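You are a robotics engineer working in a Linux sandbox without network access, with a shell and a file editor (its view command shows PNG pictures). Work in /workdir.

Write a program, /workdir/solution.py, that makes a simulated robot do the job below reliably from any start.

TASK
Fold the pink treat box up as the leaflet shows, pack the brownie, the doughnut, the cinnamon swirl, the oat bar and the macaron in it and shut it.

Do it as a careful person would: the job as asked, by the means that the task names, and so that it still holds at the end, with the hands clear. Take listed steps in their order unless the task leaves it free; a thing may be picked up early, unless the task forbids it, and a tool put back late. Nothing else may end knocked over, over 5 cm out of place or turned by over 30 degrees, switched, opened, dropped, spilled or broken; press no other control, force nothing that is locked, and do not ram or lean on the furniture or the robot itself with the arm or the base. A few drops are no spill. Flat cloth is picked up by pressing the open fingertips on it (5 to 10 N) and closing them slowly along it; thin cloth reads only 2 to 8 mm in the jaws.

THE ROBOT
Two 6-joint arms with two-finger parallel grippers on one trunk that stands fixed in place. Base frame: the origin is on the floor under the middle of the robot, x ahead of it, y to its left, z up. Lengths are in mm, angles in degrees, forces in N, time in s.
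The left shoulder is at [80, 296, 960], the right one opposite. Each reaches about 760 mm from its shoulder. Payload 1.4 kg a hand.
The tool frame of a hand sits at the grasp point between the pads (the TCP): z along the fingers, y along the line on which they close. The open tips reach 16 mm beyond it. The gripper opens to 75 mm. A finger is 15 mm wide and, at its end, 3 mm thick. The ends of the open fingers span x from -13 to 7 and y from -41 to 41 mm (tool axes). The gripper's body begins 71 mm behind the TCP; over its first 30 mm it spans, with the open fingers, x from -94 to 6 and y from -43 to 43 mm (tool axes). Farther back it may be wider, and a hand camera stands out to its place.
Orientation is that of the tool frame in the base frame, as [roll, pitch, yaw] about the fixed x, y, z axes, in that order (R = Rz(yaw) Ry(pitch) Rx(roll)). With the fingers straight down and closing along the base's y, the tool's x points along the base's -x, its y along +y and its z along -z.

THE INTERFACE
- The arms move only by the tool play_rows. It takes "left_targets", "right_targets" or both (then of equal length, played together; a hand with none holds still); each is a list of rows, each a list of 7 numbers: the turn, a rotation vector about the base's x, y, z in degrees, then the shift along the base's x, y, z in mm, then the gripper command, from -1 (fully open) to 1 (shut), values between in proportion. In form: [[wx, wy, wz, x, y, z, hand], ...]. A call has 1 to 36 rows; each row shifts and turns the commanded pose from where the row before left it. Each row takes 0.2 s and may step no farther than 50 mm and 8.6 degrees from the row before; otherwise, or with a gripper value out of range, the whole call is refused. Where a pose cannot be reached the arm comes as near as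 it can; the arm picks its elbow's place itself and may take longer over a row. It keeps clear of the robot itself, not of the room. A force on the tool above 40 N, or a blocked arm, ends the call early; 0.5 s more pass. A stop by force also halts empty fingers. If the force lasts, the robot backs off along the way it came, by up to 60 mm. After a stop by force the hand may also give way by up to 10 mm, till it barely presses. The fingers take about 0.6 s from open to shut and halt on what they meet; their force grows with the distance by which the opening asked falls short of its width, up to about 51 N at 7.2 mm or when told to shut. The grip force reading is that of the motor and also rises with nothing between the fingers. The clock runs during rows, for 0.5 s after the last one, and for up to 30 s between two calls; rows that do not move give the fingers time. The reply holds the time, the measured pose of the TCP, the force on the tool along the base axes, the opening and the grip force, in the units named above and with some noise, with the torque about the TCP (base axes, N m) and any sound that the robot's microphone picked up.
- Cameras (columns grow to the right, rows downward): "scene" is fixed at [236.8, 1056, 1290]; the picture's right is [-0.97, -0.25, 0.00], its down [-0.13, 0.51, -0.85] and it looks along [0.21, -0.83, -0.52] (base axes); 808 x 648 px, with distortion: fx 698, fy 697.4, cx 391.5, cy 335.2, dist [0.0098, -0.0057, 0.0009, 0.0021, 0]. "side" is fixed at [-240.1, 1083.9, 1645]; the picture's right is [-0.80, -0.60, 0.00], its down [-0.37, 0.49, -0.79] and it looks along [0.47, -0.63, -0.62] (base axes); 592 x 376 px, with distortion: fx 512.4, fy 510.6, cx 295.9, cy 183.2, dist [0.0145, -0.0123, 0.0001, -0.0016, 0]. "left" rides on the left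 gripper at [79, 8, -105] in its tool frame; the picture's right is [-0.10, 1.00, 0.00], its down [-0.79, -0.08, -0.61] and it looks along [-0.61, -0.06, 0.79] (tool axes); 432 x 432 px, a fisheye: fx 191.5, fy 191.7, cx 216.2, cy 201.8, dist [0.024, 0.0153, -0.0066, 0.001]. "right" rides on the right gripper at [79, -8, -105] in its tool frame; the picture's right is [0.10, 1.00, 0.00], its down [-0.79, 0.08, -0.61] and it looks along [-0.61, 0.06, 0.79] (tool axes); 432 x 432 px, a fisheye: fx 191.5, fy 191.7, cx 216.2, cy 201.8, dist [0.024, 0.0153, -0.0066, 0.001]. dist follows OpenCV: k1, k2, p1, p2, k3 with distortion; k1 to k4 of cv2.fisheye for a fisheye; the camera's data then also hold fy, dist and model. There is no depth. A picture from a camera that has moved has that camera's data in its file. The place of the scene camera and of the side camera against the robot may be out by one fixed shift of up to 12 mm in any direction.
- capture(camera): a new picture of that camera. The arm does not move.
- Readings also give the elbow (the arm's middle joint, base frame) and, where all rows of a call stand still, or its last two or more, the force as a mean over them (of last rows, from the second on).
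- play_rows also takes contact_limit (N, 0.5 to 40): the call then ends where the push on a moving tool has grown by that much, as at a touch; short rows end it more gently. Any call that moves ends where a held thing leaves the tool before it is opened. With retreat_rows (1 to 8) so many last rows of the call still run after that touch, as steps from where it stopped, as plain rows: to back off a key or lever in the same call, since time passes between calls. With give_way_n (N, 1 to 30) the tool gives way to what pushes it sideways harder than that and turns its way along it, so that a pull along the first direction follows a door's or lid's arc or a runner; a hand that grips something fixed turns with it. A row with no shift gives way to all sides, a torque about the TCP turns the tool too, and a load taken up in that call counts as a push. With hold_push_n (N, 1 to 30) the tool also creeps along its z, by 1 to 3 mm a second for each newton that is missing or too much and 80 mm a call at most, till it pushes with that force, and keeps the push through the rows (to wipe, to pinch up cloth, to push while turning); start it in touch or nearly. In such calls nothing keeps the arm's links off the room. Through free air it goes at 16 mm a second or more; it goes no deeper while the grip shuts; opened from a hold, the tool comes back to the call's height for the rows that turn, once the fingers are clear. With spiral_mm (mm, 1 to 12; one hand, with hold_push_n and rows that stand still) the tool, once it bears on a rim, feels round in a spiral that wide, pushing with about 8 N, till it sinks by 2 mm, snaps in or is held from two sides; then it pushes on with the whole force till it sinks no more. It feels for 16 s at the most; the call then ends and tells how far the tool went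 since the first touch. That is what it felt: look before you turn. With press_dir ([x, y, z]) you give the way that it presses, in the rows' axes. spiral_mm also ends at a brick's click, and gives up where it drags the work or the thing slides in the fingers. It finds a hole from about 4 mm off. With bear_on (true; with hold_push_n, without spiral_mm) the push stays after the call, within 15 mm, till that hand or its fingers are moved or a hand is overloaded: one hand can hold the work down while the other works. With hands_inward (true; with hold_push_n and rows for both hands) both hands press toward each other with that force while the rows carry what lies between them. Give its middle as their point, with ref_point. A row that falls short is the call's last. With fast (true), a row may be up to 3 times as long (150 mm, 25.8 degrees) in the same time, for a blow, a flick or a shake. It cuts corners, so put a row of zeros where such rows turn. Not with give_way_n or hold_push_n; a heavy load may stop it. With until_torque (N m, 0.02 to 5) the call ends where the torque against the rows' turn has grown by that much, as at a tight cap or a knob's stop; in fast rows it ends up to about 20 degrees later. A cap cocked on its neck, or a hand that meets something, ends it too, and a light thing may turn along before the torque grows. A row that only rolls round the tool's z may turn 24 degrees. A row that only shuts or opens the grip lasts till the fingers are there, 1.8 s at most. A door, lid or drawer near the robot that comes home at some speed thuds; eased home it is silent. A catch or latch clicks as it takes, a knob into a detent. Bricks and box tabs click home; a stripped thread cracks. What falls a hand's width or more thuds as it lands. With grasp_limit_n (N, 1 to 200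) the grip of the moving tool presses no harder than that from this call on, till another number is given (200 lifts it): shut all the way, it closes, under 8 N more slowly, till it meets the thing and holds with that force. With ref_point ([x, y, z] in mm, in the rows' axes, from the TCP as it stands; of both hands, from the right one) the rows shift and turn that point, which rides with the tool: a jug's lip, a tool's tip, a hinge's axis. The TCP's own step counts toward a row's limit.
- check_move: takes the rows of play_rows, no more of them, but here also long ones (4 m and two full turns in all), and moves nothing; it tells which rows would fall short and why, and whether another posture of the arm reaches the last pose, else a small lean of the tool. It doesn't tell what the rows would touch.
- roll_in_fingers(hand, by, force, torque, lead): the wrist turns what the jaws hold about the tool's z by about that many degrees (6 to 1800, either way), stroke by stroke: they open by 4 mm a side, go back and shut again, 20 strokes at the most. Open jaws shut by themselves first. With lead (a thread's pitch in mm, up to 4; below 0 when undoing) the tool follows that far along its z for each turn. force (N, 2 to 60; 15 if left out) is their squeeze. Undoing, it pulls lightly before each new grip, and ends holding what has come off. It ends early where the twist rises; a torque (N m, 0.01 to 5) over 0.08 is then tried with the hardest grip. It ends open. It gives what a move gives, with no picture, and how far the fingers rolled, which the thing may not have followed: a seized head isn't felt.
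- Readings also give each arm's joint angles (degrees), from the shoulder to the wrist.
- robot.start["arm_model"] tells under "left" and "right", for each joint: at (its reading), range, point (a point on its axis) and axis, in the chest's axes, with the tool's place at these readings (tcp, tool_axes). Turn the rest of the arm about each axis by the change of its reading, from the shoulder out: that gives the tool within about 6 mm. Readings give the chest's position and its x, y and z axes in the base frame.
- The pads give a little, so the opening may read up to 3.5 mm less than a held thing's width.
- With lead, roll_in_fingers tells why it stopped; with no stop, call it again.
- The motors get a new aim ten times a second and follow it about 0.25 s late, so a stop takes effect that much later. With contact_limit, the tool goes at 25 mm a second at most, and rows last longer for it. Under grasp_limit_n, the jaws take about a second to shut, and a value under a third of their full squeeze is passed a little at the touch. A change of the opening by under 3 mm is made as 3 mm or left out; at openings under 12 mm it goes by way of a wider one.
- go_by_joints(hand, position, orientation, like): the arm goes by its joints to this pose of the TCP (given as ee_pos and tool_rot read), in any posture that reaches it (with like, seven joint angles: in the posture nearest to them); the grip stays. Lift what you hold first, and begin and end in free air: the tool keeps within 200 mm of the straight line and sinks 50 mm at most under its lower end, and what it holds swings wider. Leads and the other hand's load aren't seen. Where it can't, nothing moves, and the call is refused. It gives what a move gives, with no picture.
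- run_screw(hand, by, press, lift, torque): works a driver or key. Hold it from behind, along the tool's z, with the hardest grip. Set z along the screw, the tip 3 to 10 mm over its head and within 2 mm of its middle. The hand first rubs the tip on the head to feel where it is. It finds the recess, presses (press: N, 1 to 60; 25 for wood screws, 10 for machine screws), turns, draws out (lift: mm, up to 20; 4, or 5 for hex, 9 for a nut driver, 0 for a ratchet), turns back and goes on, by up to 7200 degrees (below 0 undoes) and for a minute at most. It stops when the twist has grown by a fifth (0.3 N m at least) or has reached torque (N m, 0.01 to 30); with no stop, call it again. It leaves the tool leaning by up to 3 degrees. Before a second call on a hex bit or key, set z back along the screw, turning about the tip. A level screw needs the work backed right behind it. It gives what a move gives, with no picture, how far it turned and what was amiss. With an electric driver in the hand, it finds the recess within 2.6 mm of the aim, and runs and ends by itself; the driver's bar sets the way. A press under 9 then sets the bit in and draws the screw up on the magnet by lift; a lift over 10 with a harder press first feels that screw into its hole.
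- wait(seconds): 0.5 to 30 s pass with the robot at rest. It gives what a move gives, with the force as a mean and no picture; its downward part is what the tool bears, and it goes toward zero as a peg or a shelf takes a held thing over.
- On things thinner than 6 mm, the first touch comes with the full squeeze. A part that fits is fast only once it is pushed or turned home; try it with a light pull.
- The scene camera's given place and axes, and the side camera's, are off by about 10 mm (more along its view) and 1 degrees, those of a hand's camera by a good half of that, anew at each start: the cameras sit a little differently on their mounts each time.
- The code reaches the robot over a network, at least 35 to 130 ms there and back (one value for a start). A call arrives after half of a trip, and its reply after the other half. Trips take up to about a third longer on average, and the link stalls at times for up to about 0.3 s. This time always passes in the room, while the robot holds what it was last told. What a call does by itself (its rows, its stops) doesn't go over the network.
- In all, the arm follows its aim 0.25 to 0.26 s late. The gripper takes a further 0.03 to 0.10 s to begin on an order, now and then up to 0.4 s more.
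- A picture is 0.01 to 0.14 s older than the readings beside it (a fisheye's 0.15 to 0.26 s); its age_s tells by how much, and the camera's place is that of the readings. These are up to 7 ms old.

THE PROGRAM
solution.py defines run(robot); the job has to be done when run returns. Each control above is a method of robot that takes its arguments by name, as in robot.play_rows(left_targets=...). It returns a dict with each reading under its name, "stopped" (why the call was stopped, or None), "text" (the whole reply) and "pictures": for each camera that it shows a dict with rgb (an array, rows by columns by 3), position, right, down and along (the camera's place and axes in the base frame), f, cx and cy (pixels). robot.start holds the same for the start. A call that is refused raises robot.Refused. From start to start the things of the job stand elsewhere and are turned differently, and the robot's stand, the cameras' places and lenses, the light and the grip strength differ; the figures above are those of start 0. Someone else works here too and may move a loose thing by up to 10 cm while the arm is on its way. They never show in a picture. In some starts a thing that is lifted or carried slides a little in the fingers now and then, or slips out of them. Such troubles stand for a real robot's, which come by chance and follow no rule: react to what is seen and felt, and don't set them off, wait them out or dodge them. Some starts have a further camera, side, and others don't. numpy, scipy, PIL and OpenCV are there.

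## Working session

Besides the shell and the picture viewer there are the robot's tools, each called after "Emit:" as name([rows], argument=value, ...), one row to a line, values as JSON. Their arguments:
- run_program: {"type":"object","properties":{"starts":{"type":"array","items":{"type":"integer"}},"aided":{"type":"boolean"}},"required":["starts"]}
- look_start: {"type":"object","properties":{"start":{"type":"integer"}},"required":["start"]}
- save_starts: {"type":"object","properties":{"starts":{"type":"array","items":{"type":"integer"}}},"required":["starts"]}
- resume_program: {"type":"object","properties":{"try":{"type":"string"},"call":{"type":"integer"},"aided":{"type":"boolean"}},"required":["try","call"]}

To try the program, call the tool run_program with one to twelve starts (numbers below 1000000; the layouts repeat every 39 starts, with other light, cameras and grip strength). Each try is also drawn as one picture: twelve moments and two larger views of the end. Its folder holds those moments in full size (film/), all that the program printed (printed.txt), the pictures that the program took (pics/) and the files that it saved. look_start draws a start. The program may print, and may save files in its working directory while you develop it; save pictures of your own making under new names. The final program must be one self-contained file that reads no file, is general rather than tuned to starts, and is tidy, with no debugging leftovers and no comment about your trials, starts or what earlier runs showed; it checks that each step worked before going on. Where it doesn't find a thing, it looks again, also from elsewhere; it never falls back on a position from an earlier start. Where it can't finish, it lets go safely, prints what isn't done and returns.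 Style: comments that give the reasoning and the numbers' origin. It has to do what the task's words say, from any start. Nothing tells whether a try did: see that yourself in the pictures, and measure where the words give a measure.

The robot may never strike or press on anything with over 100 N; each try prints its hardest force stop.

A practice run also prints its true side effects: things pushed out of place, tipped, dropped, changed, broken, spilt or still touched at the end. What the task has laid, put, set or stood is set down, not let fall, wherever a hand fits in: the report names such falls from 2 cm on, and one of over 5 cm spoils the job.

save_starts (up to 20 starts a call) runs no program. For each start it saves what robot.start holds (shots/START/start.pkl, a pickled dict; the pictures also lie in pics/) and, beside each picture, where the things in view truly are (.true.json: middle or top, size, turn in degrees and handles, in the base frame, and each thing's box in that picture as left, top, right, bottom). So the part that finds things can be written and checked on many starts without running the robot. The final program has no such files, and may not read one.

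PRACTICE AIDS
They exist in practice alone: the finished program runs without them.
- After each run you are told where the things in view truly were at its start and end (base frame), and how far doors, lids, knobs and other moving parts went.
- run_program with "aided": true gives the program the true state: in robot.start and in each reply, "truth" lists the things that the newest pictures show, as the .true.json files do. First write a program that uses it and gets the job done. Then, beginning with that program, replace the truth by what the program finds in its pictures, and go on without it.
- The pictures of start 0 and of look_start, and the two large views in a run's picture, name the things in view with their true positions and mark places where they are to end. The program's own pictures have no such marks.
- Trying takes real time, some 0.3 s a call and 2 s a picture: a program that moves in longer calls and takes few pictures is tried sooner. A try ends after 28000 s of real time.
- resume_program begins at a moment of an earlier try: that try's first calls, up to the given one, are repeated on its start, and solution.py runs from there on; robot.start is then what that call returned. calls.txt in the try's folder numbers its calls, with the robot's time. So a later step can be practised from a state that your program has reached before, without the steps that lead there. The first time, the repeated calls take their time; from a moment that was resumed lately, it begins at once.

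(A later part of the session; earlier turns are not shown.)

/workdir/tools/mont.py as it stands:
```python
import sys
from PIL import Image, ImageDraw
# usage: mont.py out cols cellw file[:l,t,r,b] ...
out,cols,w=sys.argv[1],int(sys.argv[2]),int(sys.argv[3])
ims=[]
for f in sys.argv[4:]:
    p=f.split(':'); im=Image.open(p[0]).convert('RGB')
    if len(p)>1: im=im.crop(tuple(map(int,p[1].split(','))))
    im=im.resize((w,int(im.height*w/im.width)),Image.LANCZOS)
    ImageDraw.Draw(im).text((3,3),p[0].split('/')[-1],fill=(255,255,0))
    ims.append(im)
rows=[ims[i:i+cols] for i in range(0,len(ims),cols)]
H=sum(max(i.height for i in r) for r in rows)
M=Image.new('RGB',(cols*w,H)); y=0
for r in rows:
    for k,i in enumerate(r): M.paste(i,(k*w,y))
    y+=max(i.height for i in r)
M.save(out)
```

View /workdir/out/last10.png

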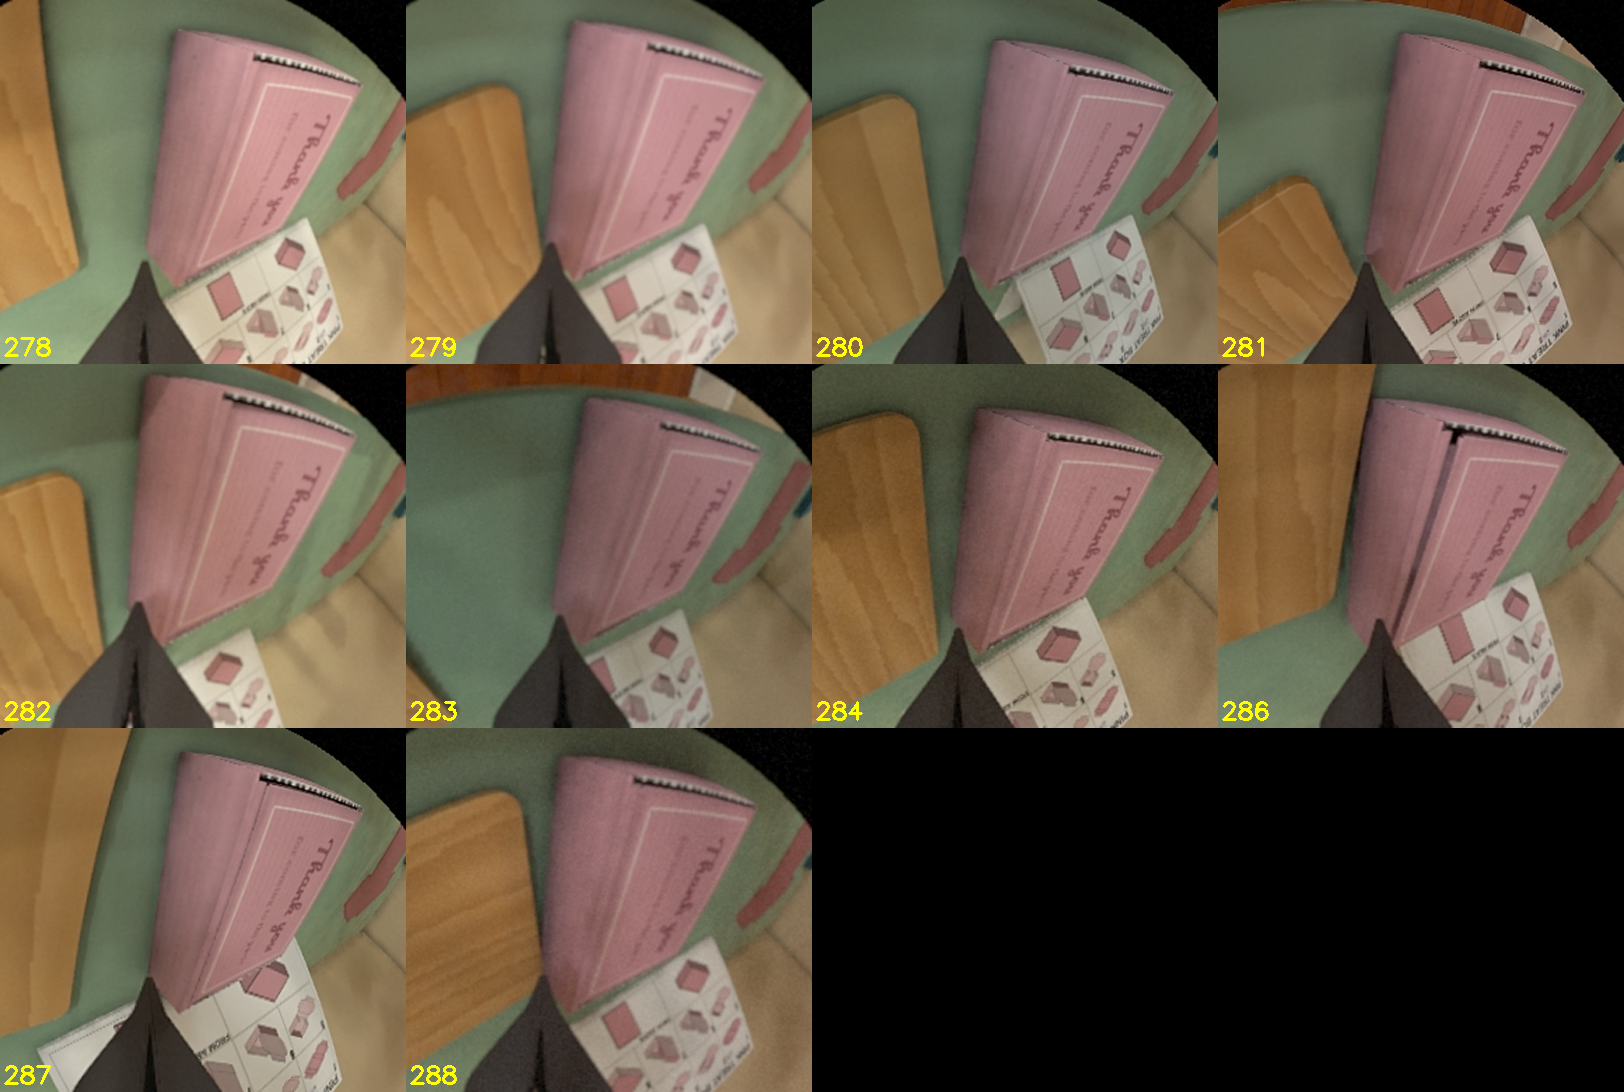

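```bash
cd /workdir && grep capture runs/136_start286/calls.txt | tail -32 | awk '{printf "%s ",$2}'; echo; python3 - <<'E'
import cv2,numpy as np,glob
fs=sorted(glob.glob('runs/136_start286/pics/*.png'),key=lambda f:int(f.split('/')[-1].split('_')[0]))[-28:]
ims=[]
for f in fs:
    im=cv2.resize(cv2.imread(f)[0:300,50:382],(266,240),interpolation=cv2.INTER_AREA)
    im=np.uint8(255*(im/255.)**0.7); cv2.putText(im,f.split('/')[-1],(3,235),0,.5,(0,255,255),1); ims.append(im)
cv2.imwrite('out/b286.png',np.vstack([np.hstack(ims[i:i+7]) for i in range(0,28,7)]))
E
sed -n 1808,2193p solution.py
```

```text
993.8 1016.2 1018.8 1044.9 1048.8 1063.7 1066.5 1086.0 1092.0 1099.1 1101.9 1119.7 1126.2 1138.0 1140.7 1159.0 1165.0 1179.1 1181.8 1199.5 1205.5 1215.7 1218.3 1235.3 1241.5 1250.4 1253.0 1259.9 1264.9 1280.2 1283.6 1330.0 
# ------------------------------------------------------------------------------- shutting

class Lid:
    """Shuts the lid.  The left hand pushes it from behind; the right hand first keeps the box
    from sliding away and then serves as a shoehorn for the flap."""

    HORN = vec(7, 0, 16)            # the corner of the right fingertips that is lowest when canted

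    def __init__(self, box, left, right):
        self.box, self.left, self.right = box, left, right
        self.back = Hinge(box, left, (0, 79), 90,
                          [(-20, 150, 70), (-40, 10, 160), (-40, 0, 100), (0, -130, 56)])
        self.front = Hinge(box, right, (-5, 79), -90,
                           [(-45, 160, 35), (5, 190, 76), (-28, 141, 48)], CANTS[4:])

    def pushing(self, angle, r, lean, force=0.0, wall=90.0, off=0.0):
        """The left fingertips on the lid's back, r from its hinge."""
        normal = polar(wall + angle - 90)
        spot = 53.2 * polar(wall) + r * polar(wall + angle) + (CARD + off) * normal + (0, CARD / 2)
        return self.back.at(lean, *spot, TIP, *force * normal[::-1]), 0

    def horn(self, lean, u, z, force=0.0):
        return self.front.at(lean, u, z, self.HORN, 0, force), 0

    def swing_over(self):
        """Raise the lid and hold it 30 degrees short of shut."""
        box, left, right = self.box, self.left, self.right

        def under(wall, angle, lean, depth, off=0.0):
            """The side of the fingers against the lid's far edge, that far up from their tips."""
            edge = 53.2 * polar(wall) + 149.3 * polar(wall + angle)
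            spot = edge - depth * polar(lean + 90) + (finger_thickness(depth) + off) * polar(lean)
            return self.back.at(lean, *spot), 0

        def behind():
            wall, angle = box.angles["back wall"], box.angles["lid"]
            return (under(wall, angle, -20, 40, 40) if wall + angle < 65
                    else self.pushing(angle, 115, -40, 0, wall, 30))[0]

        # From behind the lid the camera would see only its shadowed side, so it looks from above.
        # After an earlier go the lid may stand upright, 200 mm high.
        height = 165 if box.angles["lid"] < 10 else 235
        box.approach(left, lambda: left.above(behind(), height), 0, height)
        wall, angle = box.angles["back wall"], box.angles["lid"]
        left.travel(behind(), 0, height)
        self.front.approach(-45, 185, 40, self.HORN, 0, 90)
        right.follow([self.horn(-45, 157, 31)])
        box.expect({"back wall": (48, 20, 90), "lid": (35, 0, 70)})     # if it has to be let go
        if wall + angle < 65:
            left.follow([under(wall + (75 - wall - angle) * k, angle, -20 - 20 * k, 40 - 10 * k)
                         for k in np.linspace(0, 1, 10)], pace=20)
        left.follow([self.pushing(angle, 115, -40), self.pushing(angle, 70, -40, 1.5)], pace=20)
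        box.pose = box.pose @ shift(0, -6, 0)       # it has slid up to the right hand
        left.follow([self.pushing(a, 70 + 0.7 * a, a / 6 - 40, 2.5 - a / 50)
                     for a in np.linspace(angle + 5, 56, 12)]
                    # Back toward the hinge, to leave room; the crease takes 150 N mm.
                    + [self.pushing(56, r, -30, 150 / r) for r in np.linspace(110, 35, 8)], pace=12)

    def tuck(self):
        """Bend the flap under, and let it slide down the right fingers into the box."""
        box, left, right = self.box, self.left, self.right

        def flap_edge():
            angle = box.angles["back wall"] + box.angles["lid"]
            return ((53.2 * polar(box.angles["back wall"]) + 147.8 * polar(angle)
                     + 44 * polar(angle + box.angles["flap"])) * (-1, 1) + (0, CARD / 2))

        box.expect({"back wall": (88, 84, 90), "lid": (62, 45, 75), "flap": (57, 30, 80)})
        right.follow([self.horn(-45, 225, 45), self.horn(-35, 225, 100)])
        box.look(right)
        right.follow([self.horn(-10, *flap_edge() + (30, 0)), self.horn(5, *flap_edge() + (18, -12))])
        box.look(right)
        # The fingers sink as the flap's edge does, or it would jam against them like a pawl.  They
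        # pass 7 mm over the front wall, and end 9 mm inside it and 12 mm below its top.
        u, z = np.maximum(flap_edge() + (6, -12), 70)
        right.follow([self.horn(5 - 30 * k, u + (141 - u) * k, z + (64 - z) * k ** 0.8, 3.5 * k)
                      for k in np.linspace(0, 1, 16)], pace=6)
        for force in (3.5, 5, 6.5):
            right.follow([self.horn(-25, 141, 64, force)] * 3, pace=6)
            if self.front.where(self.HORN)[0] < 140:
                break
        else:
            raise Stopped("the flap does not bend under")
        right.follow([self.horn(-28, 139, 44, force)] * 3, pace=6)
        left.follow([self.pushing(a, r, -30, 4) for a, r in ((62, 50), (64, 65), (68, 70), (76, 74),
                                                            (83, 78), (83, 78))], pace=3)
        right.follow([self.horn(-35, 155, 70, 1), self.horn(-35, 190, 110)], pace=12)
        right.park()

    def press_home(self):
        left = self.left
        left.follow([self.pushing(a, r, -10, 3) for a, r in ((83, 100), (85, 120), (91, 120))], pace=4)
        left.link.wait(5)                           # the creases set meanwhile
        left.follow([(shift(0, 0, z) @ left.now, 0) for z in (10, 80)], pace=10)
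        left.park()

    def look_from_front(self):
        """From low before the box, a lid that has come up again stands out against the table."""
        self.right.travel(self.horn(-35, 225, 70)[0], 0, 100)
        self.box.look(self.right)

# -------------------------------------------------------------------------------- the job

# Calibration poses: how far from the arm's foot they are centred, then for each the hand's
# (yaw, lean, toward) and the fingertips' (ahead, left, height).  They spread all joint angles.
LOOKS = {
    "left": (340, [(0, 0, 0, -20, 30, 150), (80, 0, 0, 0, -40, 110), (80, 30, 0, 60, 20, 80),
                   (0, 30, 90, 0, 100, 80), (0, 30, -90, 20, -70, 80), (-70, 20, 180, -20, 50, 90),
                   (-85, 25, 0, 90, 60, 80), (-85, 0, 0, 40, 20, 50)]),
    "right": (420, [(0, 0, 0, 0, -60, 130), (50, 0, 0, 20, -70, 110), (45, 25, -55, 60, -90, 90),
                    (0, 25, 0, 100, -40, 110), (0, 35, 0, 140, 10, 75), (-40, 30, -30, 90, -20, 75),
                    (-50, 25, 70, 50, 10, 90), (-50, 0, 0, 20, 20, 80)])}


class Job:
    """The steps of the job.  Each one raises Stopped unless it is seen to have worked."""

    def __init__(self, robot):
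        self.link = Link(robot)
        self.left, self.right = Arm(self.link, "left"), Arm(self.link, "right")
        self.box = self.room = self.packer = None
        self.packing_y = 100                        # near enough for the right arm to fill the box

    def calibrate(self, arm, box_sigma):
        centre, looks = LOOKS[arm.side]
        azimuth = bearing(self.box.pose[:3, 3] - MOUNT[arm.side])
        frame, shots = planar(*MOUNT[arm.side][:2], azimuth, TABLE) @ shift(centre, 0, 0), []
        arm.anchor()
        for yaw, lean, toward, *spot in looks:
            options = [frame @ tool_at(hanging(k * yaw, k * lean, toward), spot)
                       for k in (1, 0.85, 0.7, 0.5)]
            arm.travel(max(options, key=lambda T: min(5, arm.margin(T))), OPEN)
            self.link.wait(0.5)
            shots.append((self.link.capture(arm.side), arm.read))
        arm.calibration, self.box.pose = calibrate(arm.side, shots, self.box.pose,
                                                   self.box.angles, box_sigma)
        return [view for view, _ in shots]

    def survey(self):
        cameras = list(self.link.robot.start["pictures"])
        place = find_blank([self.link.capture(camera) for camera in cameras])
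        if place is None:
            raise Stopped("the blank is not in sight")
        self.box = Box(self.link, place)
        views = self.calibrate(self.left, (40, 40, 5))
        self.left.park()
        views += [self.box.register(camera) for camera in cameras if camera not in MOUNT]
        self.room = Room([self.left.view(), self.right.view(), *views], self.box.pose)

    def draw_near(self, hinge):
        """Slide the box under a fingertip until the left hand can work at hinge(box)."""
        arm, box = self.left, self.box

        def ease(place):
            return hinge(Box(self.link, planar(*place, TABLE))).ease

        for least in (4, 1, 1, 1):
            if ease(box.place) > least:
                return
            places = [box.place + (x, y, 0) for x in range(-180, 61, 20) for y in range(-80, 161, 20)
                      if box.place[0] + x > self.room.edge + 85]
            cost = self.room.crowding(places, box.angles) + norm(places - box.place) / 15
            goal = places[np.argmin(cost - [3 * ease(place) for place in places])]
            upright = hanging(bearing(box.pose[:3, 3] - MOUNT["left"]))
            R = arm.above(tool_at(upright, apply(box.pose, (0, 30, 0))), 60)[:3, :3]

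            def spot(place, z):
                return tool_at(R, apply(planar(*place, TABLE), (0, 30, z)))

            box.approach(arm, lambda: spot(box.place, 60), 0)
            # 10 N of pressure; the table's friction then takes about 5.5 N to overcome.
            force = vec(*5.5 * polar(bearing(goal - box.place)), -10)
            route = self.room.route(box.place, goal, box.angles)
            arm.follow([(spot(box.place, 8), 0)]
                       + [(loaded("left", spot(box.place, 1), force * EZ), 0)] * 3
                       + [(loaded("left", spot(place, 1), force), 0) for place in route], pace=10)
            arm.follow([(shift(0, 0, z) @ arm.now, 0) for z in (0, 5, 70)])
            box.pose = planar(*goal, TABLE)
            box.look(arm)
        raise Stopped("the blank does not slide")

    def carry(self, goal):
        """Slide the box to a place by the upright panel that the left hand holds."""
        arm, box = self.left, self.box
        grip = inv(box.pose) @ arm.target
        arm.follow([(planar(*place, TABLE) @ grip, 0)
                    for place in self.room.route(box.place, goal, box.angles)])
        box.pose = planar(*goal, TABLE)

    def bring(self, least_y, tolerance=(15, 25, 8), spot=None):
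        """Move the box to its working place by its right side, unless it is there."""
        arm, box = self.left, self.box
        goal = self.room.place(box.angles, least_y, spot)

        def right_side(box):
            return Hinge(box, arm, (96.5, 0), 0, [(0, 0, 30), (0, 0, 70)])

        for slack in (1, 1.5, 2, 3):
            if (np.abs(box.place - goal) / tolerance < slack).all():
                return
            self.right.park()
            self.draw_near(right_side)
            hinge = right_side(box)
            hinge.way_round = max((1, -1), key=lambda way: min(
                arm.margin(planar(*place, TABLE) @ tool_at(hanging(90 * way), (96.5, 0, 30)))
                for place in (box.place, goal)))
            u = 40 * cos(box.angles["right side"])
            hinge.approach(0, u, 70, TIP, 40, 115)
            arm.follow([(hinge.at(0, u, 32), 40), (hinge.at(0, 0, 32), 0)], squeeze=25)
            arm.check_grip("right side", *ONE_LAYER)
            self.carry(goal)
            free = hinge.at(0, u, 32)
            arm.follow([(free, 40)] * 3 + [(arm.above(free, 75), 40)], squeeze=200)
            box.look(arm)
        raise Stopped("the box does not come to its working place")

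    def fold_flap(self, name, least_y, top, seconds):
        """Fold a flap from flat.  One that points at the robot is lifted farther out."""
        flap, near = Flap(self.box, self.left, name), name.startswith("left")
        if flap.angle:                              # an earlier go has bent it: see how far
            flap.approach(0, 0, 80, TIP, OPEN)
        if flap.angle < 18:
            if near:
                self.bring(least_y, (6, 40, 3), flap.edge)
            flap.lift()
        flap.pinch()
        if near:
            self.carry(self.room.place({**self.box.angles, name: 90}, least_y))
        flap.overfold(top, seconds)
        return flap

    def fold_side(self, name):
        if name == "right side":
            self.draw_near(lambda box: Flap(box, self.left, name))
        else:
            self.bring(190)
        self.fold_flap(name, 190, 136, 6)
        self.box.check(name, 65)

    def calibrate_right(self):
        self.bring(190)
        self.left.park()
        self.calibrate(self.right, (0.5, 0.5, 0.1))
        self.right.park()

    def lift_inner_wall(self):
        self.bring(190)
        if self.box.angles["inner wall"] < 18:      # much steeper, it would not lift the front wall
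            Flap(self.box, self.left, "inner wall").lift()

    def fold_ear(self, name):
        # The farther out the table's edge keeps the box, the more it has to be before the arm.
        self.bring(190 + 2 * max(0, self.room.edge - 285), (20, 20, 10))
        if self.box.angles[name] < 78:              # else an earlier go was stopped only at its end
            fold_ear(self.box, self.left, name)
        self.box.check(name, 60)

    def raise_front(self):
        if self.box.angles["inner wall"] < 12:
            self.lift_inner_wall()
        self.bring(190, (25, 30, 12))
        pin_base(self.box, self.left)
        raise_front_wall(self.box, self.right)
        self.right.park()
        self.left.move(shift(0, 15, 90) @ self.left.now)
        self.box.check("front wall", 25)

    def lock_front(self):
        box, left, right = self.box, self.left, self.right
        if box.angles["wall top"] > 80:             # a hand was stopped only after the click
            return
        self.bring(140)
        pin_base(box, left)
        hinge = Hinge(box, right, (-55, -79), -90, [(-35, 70, 80), (0, 0, 60), (0, 0, 17)], CANTS[3:])
        square = {name: 90 for name in PANELS if name.endswith(("side", "ear", "front wall"))}
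        self.link.sounds, sprung = "", None
        try:
            roll_inner_wall(hinge)
            sprung = box.angles, box.ranges
            box.angles, box.ranges = {**box.angles, **square, "wall top": 55, "inner wall": 121}, {}
            left.follow([(shift(*box.pose[:3, :3] @ away) @ left.now, 0)
                         for away in ((0, 0, 8), (0, 25, 80), (65, 25, 80))])
            for y in (-75, -78, -72, -75):
                if press_wall_top(box, left, 70, y, hinge) and "click" in self.link.sounds:
                    break
        finally:
            if "click" in self.link.sounds:
                box.angles.update({"wall top": 88, "inner wall": 92})
            elif sprung:
                box.angles, box.ranges = sprung
            rise = TABLE + 90 - apply(left.now, TIP)[2]
            left.follow([(shift(0, y, rise) @ left.now, 0) for y in (10, 130)])
            if hinge.where(TIP)[1] < 45:
                let_front_wall_go(hinge)
        right.park()
        if "click" not in self.link.sounds:
            raise Stopped("the tabs have not clicked")

    def fold_lid_part(self, name):
        self.bring(140, (20, 40, 10))
        if name == "flap":
            # Left at about 55 degrees, it keeps clear of the wings, and is tucked in later.
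            self.fold_flap(name, 140, 108, 0)
            self.box.check(name, 35)
        else:
            self.fold_flap(name, 140, 125, 2).flatten(160 if name == "right wing" else 150)
            self.box.check(name, 72)

    def raise_back(self):
        self.bring(140, (20, 40, 10))
        # The tabs click 8 degrees short of home, and a grip on their wall eases them out by 4 to 7.
        press_wall_top(self.box, self.left, 0, -76)
        crease_back_wall(self.box, self.left)
        press_wall_top(self.box, self.left, 0, -76)

    def pack(self):
        if self.packer and self.packer.hemmed_in():
            self.packing_y = self.box.place[1] + 50
            self.bring(self.packing_y)
        self.bring(self.packing_y, (45, 45, 20) if self.packer else (20, 20, 10))
        self.packer = self.packer or Packer(self.box, self.room, self.left, self.right)
        self.link.food = True
        self.packer.pack_one()

    def shut(self):
        box, lid = self.box, Lid(self.box, self.left, self.right)
        self.right.park()
        if box.angles["lid"] < 10:
            self.bring(100, (40, 40, 15))
        lid.swing_over()
        try:
            lid.tuck()
            lid.press_home()
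        finally:
            box.expect({"back wall": (89, 35, 90), "lid": (91, 25, 93), "flap": (88, 30, 90)})
        lid.look_from_front()
        self.right.park()
        box.check("lid", 176 - min(90, box.angles["back wall"]))

    def steps(self):
        """(what is done, method, arguments), in order."""
        return [("find the blank", self.survey),
                ("fold the right side", self.fold_side, "right side"),
                ("calibrate the right arm", self.calibrate_right),
                ("fold the left side", self.fold_side, "left side"),
                ("lift the inner wall's edge", self.lift_inner_wall),
                *((f"fold the {where} ear", self.fold_ear, f"{where} ear")
                  for where in ("right front", "left front", "left back", "right back")),
                ("raise the front wall", self.raise_front),
                ("lock the front wall", self.lock_front),
                *((f"fold the lid's {name}", self.fold_lid_part, name)
                  for name in ("flap", "right wing", "left wing")),
                ("raise the back wall", self.raise_back),
                *((f"pack treat {i + 1} of 5", self.pack) for i in range(len(TREATS))),
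                ("shut the lid", self.shut)]

    def clear_hands(self):
        for action in (Arm.withdraw, Arm.park):
            for arm in sorted((self.left, self.right), key=lambda a: -a.now[2, 3]):
                try:
                    action(arm)
                except Stopped as why:
                    print(why)

    def attempt(self, what, method, *arguments):
        """Try a step up to six times, and tell whether it has worked."""
        for retry in range(6):
            try:
                if retry and self.room:
                    self.box.search(self.left.view())
                method(*arguments)
                return True
            except MISHAPS as why:
                print(f"{what}: {why}")
                self.clear_hands()
        return False


def run(robot):
    job = Job(robot)
    steps = job.steps()
    for i, step in enumerate(steps):
        if not job.attempt(*step):
            print("Not done:", ", ".join(what for what, *_ in steps[i:]))
            return
    print("The box is folded, packed and shut.")
```

View /workdir/out/b286.png

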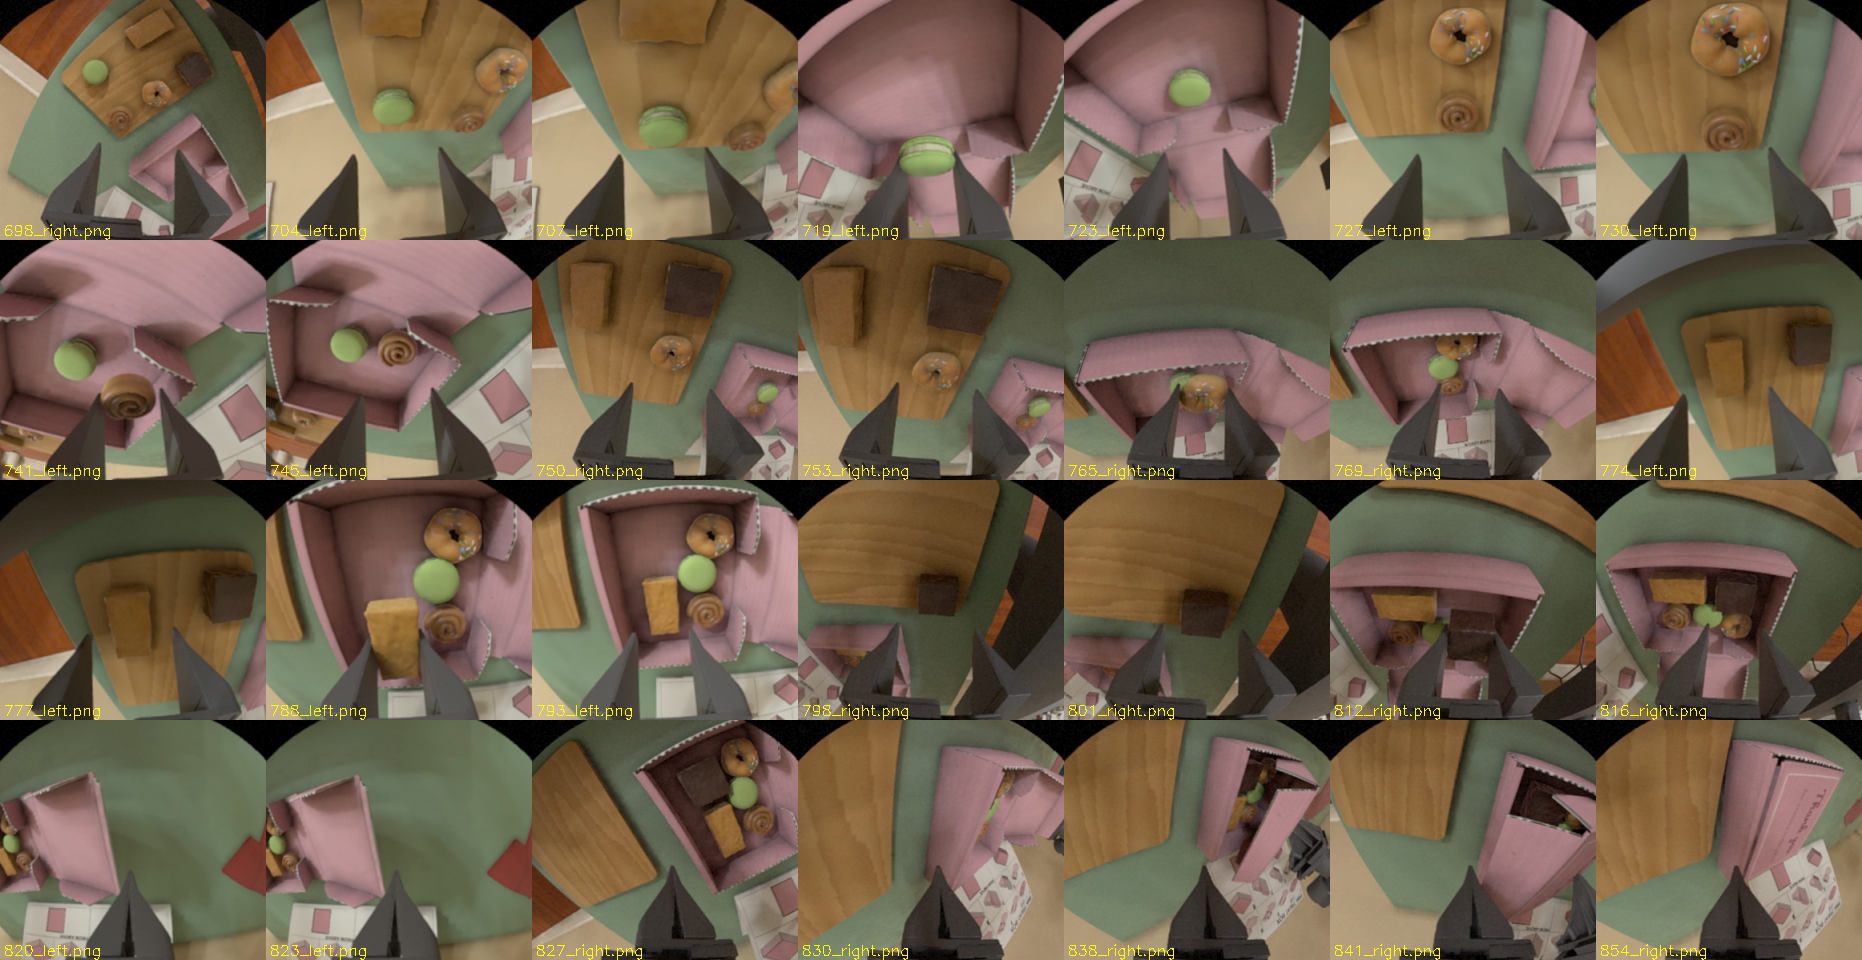

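```bash
cd /workdir && python3 - <<'E'
import cv2,numpy as np,glob
d='runs/136_start286/pics/'
def g(n,box):
    im=cv2.imread(glob.glob(d+n+'_*.png')[0]); x0,y0,x1,y1=box
    im=cv2.resize(im[y0:y1,x0:x1],(560,560),interpolation=cv2.INTER_CUBIC)
    im=np.uint8(255*(im/255.)**0.6); cv2.putText(im,n,(3,550),0,.8,(0,255,255),2); return im
a=[g('793',(150,20,340,210)),g('812',(110,100,290,280)),g('816',(110,80,290,260)),g('827',(210,10,380,180)),g('820',(0,110,120,230)),g('838',(230,20,380,170))]
cv2.imwrite('out/b286.png',np.vstack([np.hstack(a[:3]),np.hstack(a[3:])]))
E
grep -n "" runs/136_start286/calls.txt | sed -n '745,765p' | cut -c1-200; cat tools/last.sh tools/lg.sh; ls runs/136_start286; ls /workdir
```

```text
745:745 1225.9 s play_rows
746:746 1226.8 s play_rows
747:747 1228.4 s play_rows
748:748 1229.2 s play_rows
749:749 1233.3 s play_rows
750:750 1234.1 s play_rows
751:751 1235.2 s wait
752:752 1235.3 s capture
753:753 1237.7 s play_rows
754:754 1240.3 s play_rows
755:755 1241.4 s wait
756:756 1241.5 s capture
757:757 1247.4 s play_rows
758:758 1249.1 s play_rows
759:759 1250.3 s wait
760:760 1250.4 s capture
761:761 1251.7 s play_rows
762:762 1252.8 s wait
763:763 1253.0 s capture
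764:764 1254.7 s play_rows
765:765 1258.7 s play_rows
#!/bin/bash
# print log of last run; montage of the last N pictures matching filter: last.sh N width filter
cd /workdir; d=$(ls -d runs/* | tail -1); cut -c1-220 $d/log.txt | uniq -w 8; tail -5 $d/printed.txt; n=${1:-1}; python3 tools/mont.py out/a.png $(( n>4 ? 4 : n )) ${2:-640} $(ls $d/pics/*${3:-scene}*.png | tail -$n) 2>/dev/null
#!/bin/bash
cd /workdir; d=$(ls -d runs/* | tail -1); tail -5 $d/printed.txt; cat $d/log.txt | sed -E "s/ (${1:-FW|IW|LFE|RFE})=[0-9]+//g; s/pin\[[^]]*\] //" | cut -c1-200
calls.txt
film
film.png
pics
printed.txt
solution.py
dev
log.txt
out
pics
runs
shots
solution.py
solution_v11_final.py
solution_v12_final.py
solution_v6_final.py
solution_v7_final.py
solution_v8_final.py
src
src_v1
src_v10
src_v11
src_v12
src_v2
src_v3
src_v4
src_v5
src_v6
src_v7
src_v8
src_v9
start0
tools
```

View /workdir/out/b286.png

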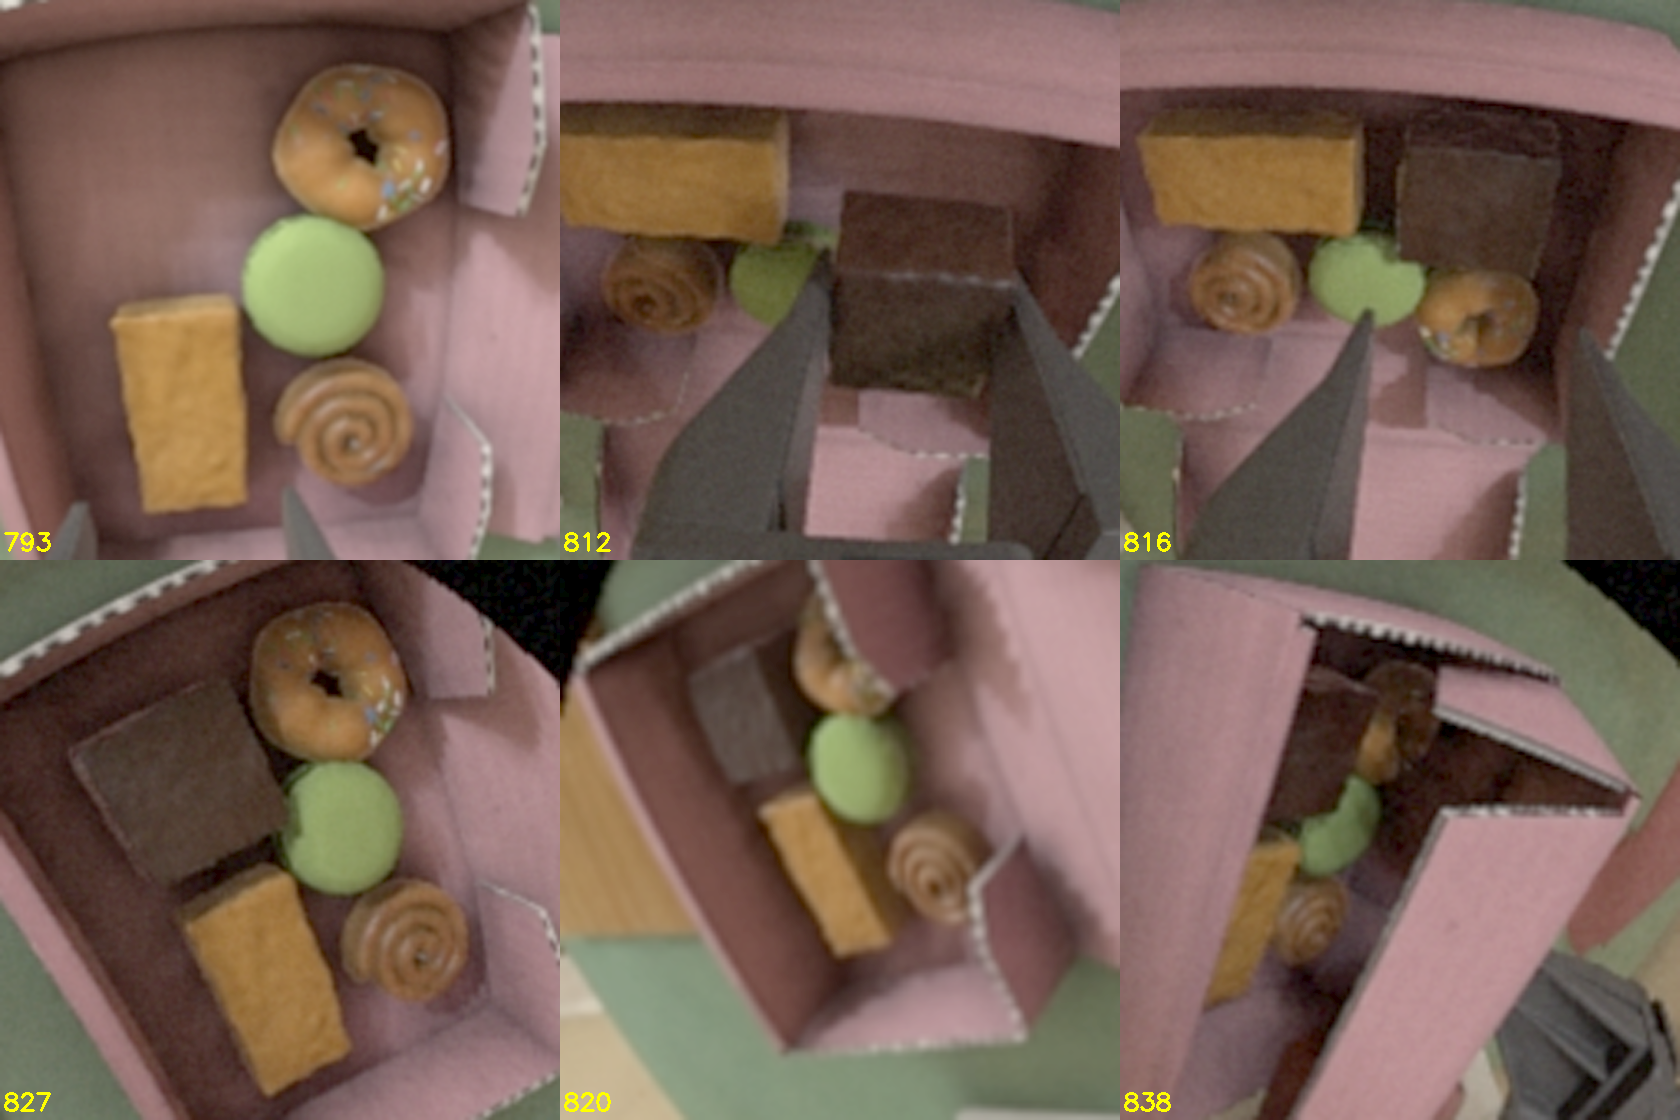

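Emit:
run_program(starts=[289,290,291,292,293,295,296,297,298,299,300,301])

```text
start 289: the program ran to its end; ended at 1413 s after 811 calls; force stops 0; side effects: none; picture: runs/137_start289/film.png
truly, at the start (base frame, mm): pink treat box middle [436.0, 225.0, 741.0], turned 3.0 degrees; brownie middle [577.0, -244.0, 766.0], turned 16.0 degrees; pink treat box inside top [436.0, 226.0, 743.0], turned 3.0 degrees; doughnut middle [559.0, -161.0, 763.0], turned 12.0 degrees; cinnamon swirl middle [541.0, -78.0, 763.0], turned 52.0 degrees; oat bar middle [673.0, -199.0, 763.0], turned 99.0 degrees; macaron middle [647.0, -82.0, 764.0], turned 12.0 degrees; pink treat box left front ear middle [319.0, 113.0, 741.0], turned to -0.0 degrees (shut 90.0, open 0.0); pink treat box left side middle [313.0, 218.0, 741.0], turned to -0.0 degrees (shut 90.0, open 0.0); pink treat box front wall middle [442.0, 119.0, 741.0], turned to -0.0 degrees (shut 90.0, open 0.0); pink treat box wall top middle [443.0, 89.0, 741.0], turned to -0.0 degrees (shut 90.0, open 0.0); pink treat box inner wall middle [445.0, 60.0, 741.0], turned to -0.0 degrees (shut 90.0, open 0.0); pink treat box left back ear middle [308.0, 323.0, 741.0], turned to 0.0 degrees (shut 90.0, open 0.0); pink treat box right front ear middle [565.0, 126.0, 741.0], turned to -0.0 degrees (shut 90.0, open 0.0); pink treat box back wall middle [431.0, 330.0, 741.0], turned to -0.0 degrees (shut 90.0, open 0.0); serving board middle [613.0, -151.0, 746.0], turned 12.0 degrees
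truly, at the end (base frame, mm): pink treat box middle [411.0, 93.0, 741.0], turned -3.0 degrees; brownie middle [363.0, 76.0, 757.0], turned 87.0 degrees; pink treat box inside top [411.0, 94.0, 743.0], turned -3.0 degrees; doughnut middle [367.0, 138.0, 754.0], turned -49.0 degrees; cinnamon swirl middle [460.0, 123.0, 754.0], turned 108.0 degrees; oat bar middle [451.0, 71.0, 754.0], turned -3.0 degrees; macaron middle [415.0, 140.0, 755.0], turned 3.0 degrees; pink treat box left back ear middle [347.0, 172.0, 768.0], turned to 89.5 degrees (shut 90.0, open 0.0); pink treat box back wall middle [415.0, 173.0, 768.0], turned to 87.7 degrees (shut 90.0, open 0.0); pink treat box right back ear middle [482.0, 165.0, 768.0], turned to 89.5 degrees (shut 90.0, open 0.0); pink treat box left lid wing middle [322.0, 101.0, 774.0], turned to 96.3 degrees (shut 90.0, open 0.0); pink treat box lid middle [412.0, 100.0, 794.0], turned to 92.8 degrees (shut 90.0, open 0.0); pink treat box left side middle [315.0, 97.0, 768.0], turned to 89.4 degrees (shut 90.0, open 0.0); pink treat box right lid wing middle [500.0, 92.0, 774.0], turned to 98.8 degrees (shut 90.0, open 0.0); pink treat box right side middle [508.0, 88.0, 768.0], turned to 89.8 degrees (shut 90.0, open 0.0); serving board middle [613.0, -151.0, 746.0], turned 12.0 degrees
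truly, parts that move: pink treat box left front ear turns from 90 (shut) to 0 (open) degrees: -0 at the start, -0.2 to 149 on the way, 89.6 at the end; pink treat box left side turns from 90 (shut) to 0 (open) degrees: -0 at the start, -0 to 134 on the way, 89.4 at the end; pink treat box front wall turns from 90 (shut) to 0 (open) degrees: -0 at the start, -0.1 to 90.7 on the way, 89.5 at the end; pink treat box wall top turns from 90 (shut) to 0 (open) degrees: -0 at the start, -0.1 to 92.4 on the way, 88.3 at the end; pink treat box inner wall turns from 90 (shut) to 0 (open) degrees: -0 at the start, -0 to 125.4 on the way, 91 at the end; pink treat box left back ear turns from 90 (shut) to 0 (open) degrees: 0 at the start, -0.2 to 152.9 on the way, 89.5 at the end; pink treat box right front ear turns from 90 (shut) to 0 (open) degrees: -0 at the start, -1.2 to 152.3 on the way, 89.6 at the end; pink treat box back wall turns from 90 (shut) to 0 (open) degrees: -0 at the start, -1.5 to 90.5 on the way, 87.7 at the end
The box is folded, packed and shut.

start 290: the program ran to its end; ended at 1414 s after 868 calls; force stops 0; side effects: none; picture: runs/137_start290/film.png
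truly, at the start (base frame, mm): pink treat box middle [428.0, 274.0, 741.0], turned -22.0 degrees; brownie middle [621.0, -5.0, 766.0], turned 132.0 degrees; pink treat box inside top [429.0, 275.0, 743.0], turned -22.0 degrees; doughnut middle [555.0, -57.0, 763.0], turned 128.0 degrees; cinnamon swirl middle [487.0, -110.0, 763.0], turned 168.0 degrees; oat bar middle [539.0, 62.0, 763.0], turned -145.0 degrees; macaron middle [445.0, -12.0, 764.0], turned 128.0 degrees; pink treat box left front ear middle [275.0, 222.0, 741.0], turned to -0.0 degrees (shut 90.0, open 0.0); pink treat box inner wall middle [367.0, 120.0, 741.0], turned to -0.0 degrees (shut 90.0, open 0.0); pink treat box wall top middle [378.0, 148.0, 741.0], turned to -0.0 degrees (shut 90.0, open 0.0); pink treat box front wall middle [389.0, 175.0, 741.0], turned to -0.0 degrees (shut 90.0, open 0.0); pink treat box left side middle [314.0, 319.0, 741.0], turned to 0.0 degrees (shut 90.0, open 0.0); pink treat box right front ear middle [503.0, 130.0, 741.0], turned to -0.0 degrees (shut 90.0, open 0.0); pink treat box right side middle [543.0, 228.0, 741.0], turned to 0.0 degrees (shut 90.0, open 0.0); serving board middle [522.0, -13.0, 746.0], turned 128.0 degrees; pink treat box left back ear middle [353.0, 417.0, 741.0], turned to 0.0 degrees (shut 90.0, open 0.0)
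truly, at the end (base frame, mm): pink treat box middle [357.0, 150.0, 741.0], turned -2.0 degrees; brownie middle [311.0, 131.0, 757.0], turned 178.0 degrees; pink treat box inside top [357.0, 152.0, 743.0], turned -2.0 degrees; doughnut middle [305.0, 192.0, 754.0], turned -155.0 degrees; cinnamon swirl middle [409.0, 188.0, 754.0], turned 5.0 degrees; oat bar middle [397.0, 129.0, 754.0], turned 179.0 degrees; macaron middle [360.0, 192.0, 755.0], turned -155.0 degrees; pink treat box left back ear middle [291.0, 227.0, 768.0], turned to 89.6 degrees (shut 90.0, open 0.0); pink treat box back wall middle [359.0, 230.0, 768.0], turned to 87.7 degrees (shut 90.0, open 0.0); pink treat box right back ear middle [426.0, 224.0, 768.0], turned to 89.5 degrees (shut 90.0, open 0.0); pink treat box lid middle [357.0, 157.0, 793.0], turned to 93.5 degrees (shut 90.0, open 0.0); pink treat box left lid wing middle [267.0, 156.0, 773.0], turned to 96.0 degrees (shut 90.0, open 0.0); pink treat box left side middle [260.0, 152.0, 768.0], turned to 89.5 degrees (shut 90.0, open 0.0); pink treat box right lid wing middle [446.0, 152.0, 773.0], turned to 98.6 degrees (shut 90.0, open 0.0); pink treat box right side middle [453.0, 147.0, 768.0], turned to 89.5 degrees (shut 90.0, open 0.0); pink treat box wall top middle [355.0, 74.0, 795.0], turned to 89.0 degrees (shut 90.0, open 0.0)
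truly, parts that move: pink treat box left front ear turns from 90 (shut) to 0 (open) degrees: -0 at the start, -1.1 to 153.9 on the way, 89.6 at the end; pink treat box inner wall turns from 90 (shut) to 0 (open) degrees: -0 at the start, -0 to 124.9 on the way, 90.2 at the end; pink treat box wall top turns from 90 (shut) to 0 (open) degrees: -0 at the start, -0.1 to 92.8 on the way, 89 at the end; pink treat box front wall turns from 90 (shut) to 0 (open) degrees: -0 at the start, -0.1 to 90.9 on the way, 89.5 at the end; pink treat box left side turns from 90 (shut) to 0 (open) degrees: 0 at the start, 0 to 135.1 on the way, 89.5 at the end; pink treat box right front ear turns from 90 (shut) to 0 (open) degrees: -0 at the start, -0.5 to 153.5 on the way, 89.6 at the end; pink treat box right side turns from 90 (shut) to 0 (open) degrees: 0 at the start, -0.1 to 132.4 on the way, 89.5 at the end; pink treat box left back ear turns from 90 (shut) to 0 (open) degrees: 0 at the start, -1.1 to 153.7 on the way, 89.6 at the end
fold the right side: the box does not stay in its place
The box is folded, packed and shut.

start 291: the program ran to its end; ended at 1721 s after 1015 calls; force stops 0; side effects: doughnut broken; picture: runs/137_start291/film.png
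truly, at the start (base frame, mm): pink treat box middle [505.0, 288.0, 741.0], turned 33.0 degrees; brownie middle [454.0, 19.0, 766.0], turned -87.0 degrees; pink treat box inside top [504.0, 289.0, 743.0], turned 33.0 degrees; doughnut middle [539.0, 17.0, 763.0], turned -91.0 degrees; cinnamon swirl middle [624.0, 15.0, 763.0], turned -51.0 degrees; oat bar middle [475.0, -84.0, 763.0], turned -4.0 degrees; macaron middle [595.0, -87.0, 764.0], turned -91.0 degrees; pink treat box left side middle [403.0, 220.0, 741.0], turned to 0.0 degrees (shut 90.0, open 0.0); pink treat box left back ear middle [345.0, 308.0, 741.0], turned to 0.0 degrees (shut 90.0, open 0.0); pink treat box left front ear middle [461.0, 132.0, 741.0], turned to -0.0 degrees (shut 90.0, open 0.0); pink treat box left lid wing middle [296.0, 401.0, 741.0], turned to 0.0 degrees (shut 90.0, open 0.0); pink treat box back wall middle [447.0, 376.0, 741.0], turned to -0.0 degrees (shut 90.0, open 0.0); pink treat box front wall middle [564.0, 200.0, 741.0], turned to -0.0 degrees (shut 90.0, open 0.0); pink treat box lid middle [392.0, 460.0, 741.0], turned to -0.0 degrees (shut 90.0, open 0.0); pink treat box wall top middle [580.0, 175.0, 741.0], turned to -0.0 degrees (shut 90.0, open 0.0); pink treat box inner wall middle [596.0, 150.0, 741.0], turned to -0.0 degrees (shut 90.0, open 0.0)
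truly, at the end (base frame, mm): pink treat box middle [411.0, 147.0, 741.0], turned -1.0 degrees; brownie middle [364.0, 129.0, 757.0], turned -2.0 degrees; pink treat box inside top [411.0, 149.0, 743.0], turned -1.0 degrees; doughnut middle [355.0, 188.0, 754.0], turned -51.0 degrees; cinnamon swirl middle [464.0, 187.0, 754.0], turned 169.0 degrees; oat bar middle [441.0, 127.0, 754.0], turned -1.0 degrees; macaron middle [410.0, 196.0, 755.0], turned 133.0 degrees; pink treat box left back ear middle [344.0, 224.0, 768.0], turned to 89.5 degrees (shut 90.0, open 0.0); pink treat box back wall middle [412.0, 227.0, 768.0], turned to 87.7 degrees (shut 90.0, open 0.0); pink treat box right back ear middle [479.0, 222.0, 768.0], turned to 89.5 degrees (shut 90.0, open 0.0); pink treat box lid middle [411.0, 154.0, 794.0], turned to 92.8 degrees (shut 90.0, open 0.0); pink treat box left lid wing middle [320.0, 153.0, 774.0], turned to 94.3 degrees (shut 90.0, open 0.0); pink treat box left side middle [314.0, 149.0, 768.0], turned to 89.6 degrees (shut 90.0, open 0.0); pink treat box right lid wing middle [500.0, 150.0, 774.0], turned to 98.4 degrees (shut 90.0, open 0.0); pink treat box right side middle [507.0, 146.0, 768.0], turned to 89.6 degrees (shut 90.0, open 0.0); pink treat box wall top middle [409.0, 71.0, 795.0], turned to 88.4 degrees (shut 90.0, open 0.0)
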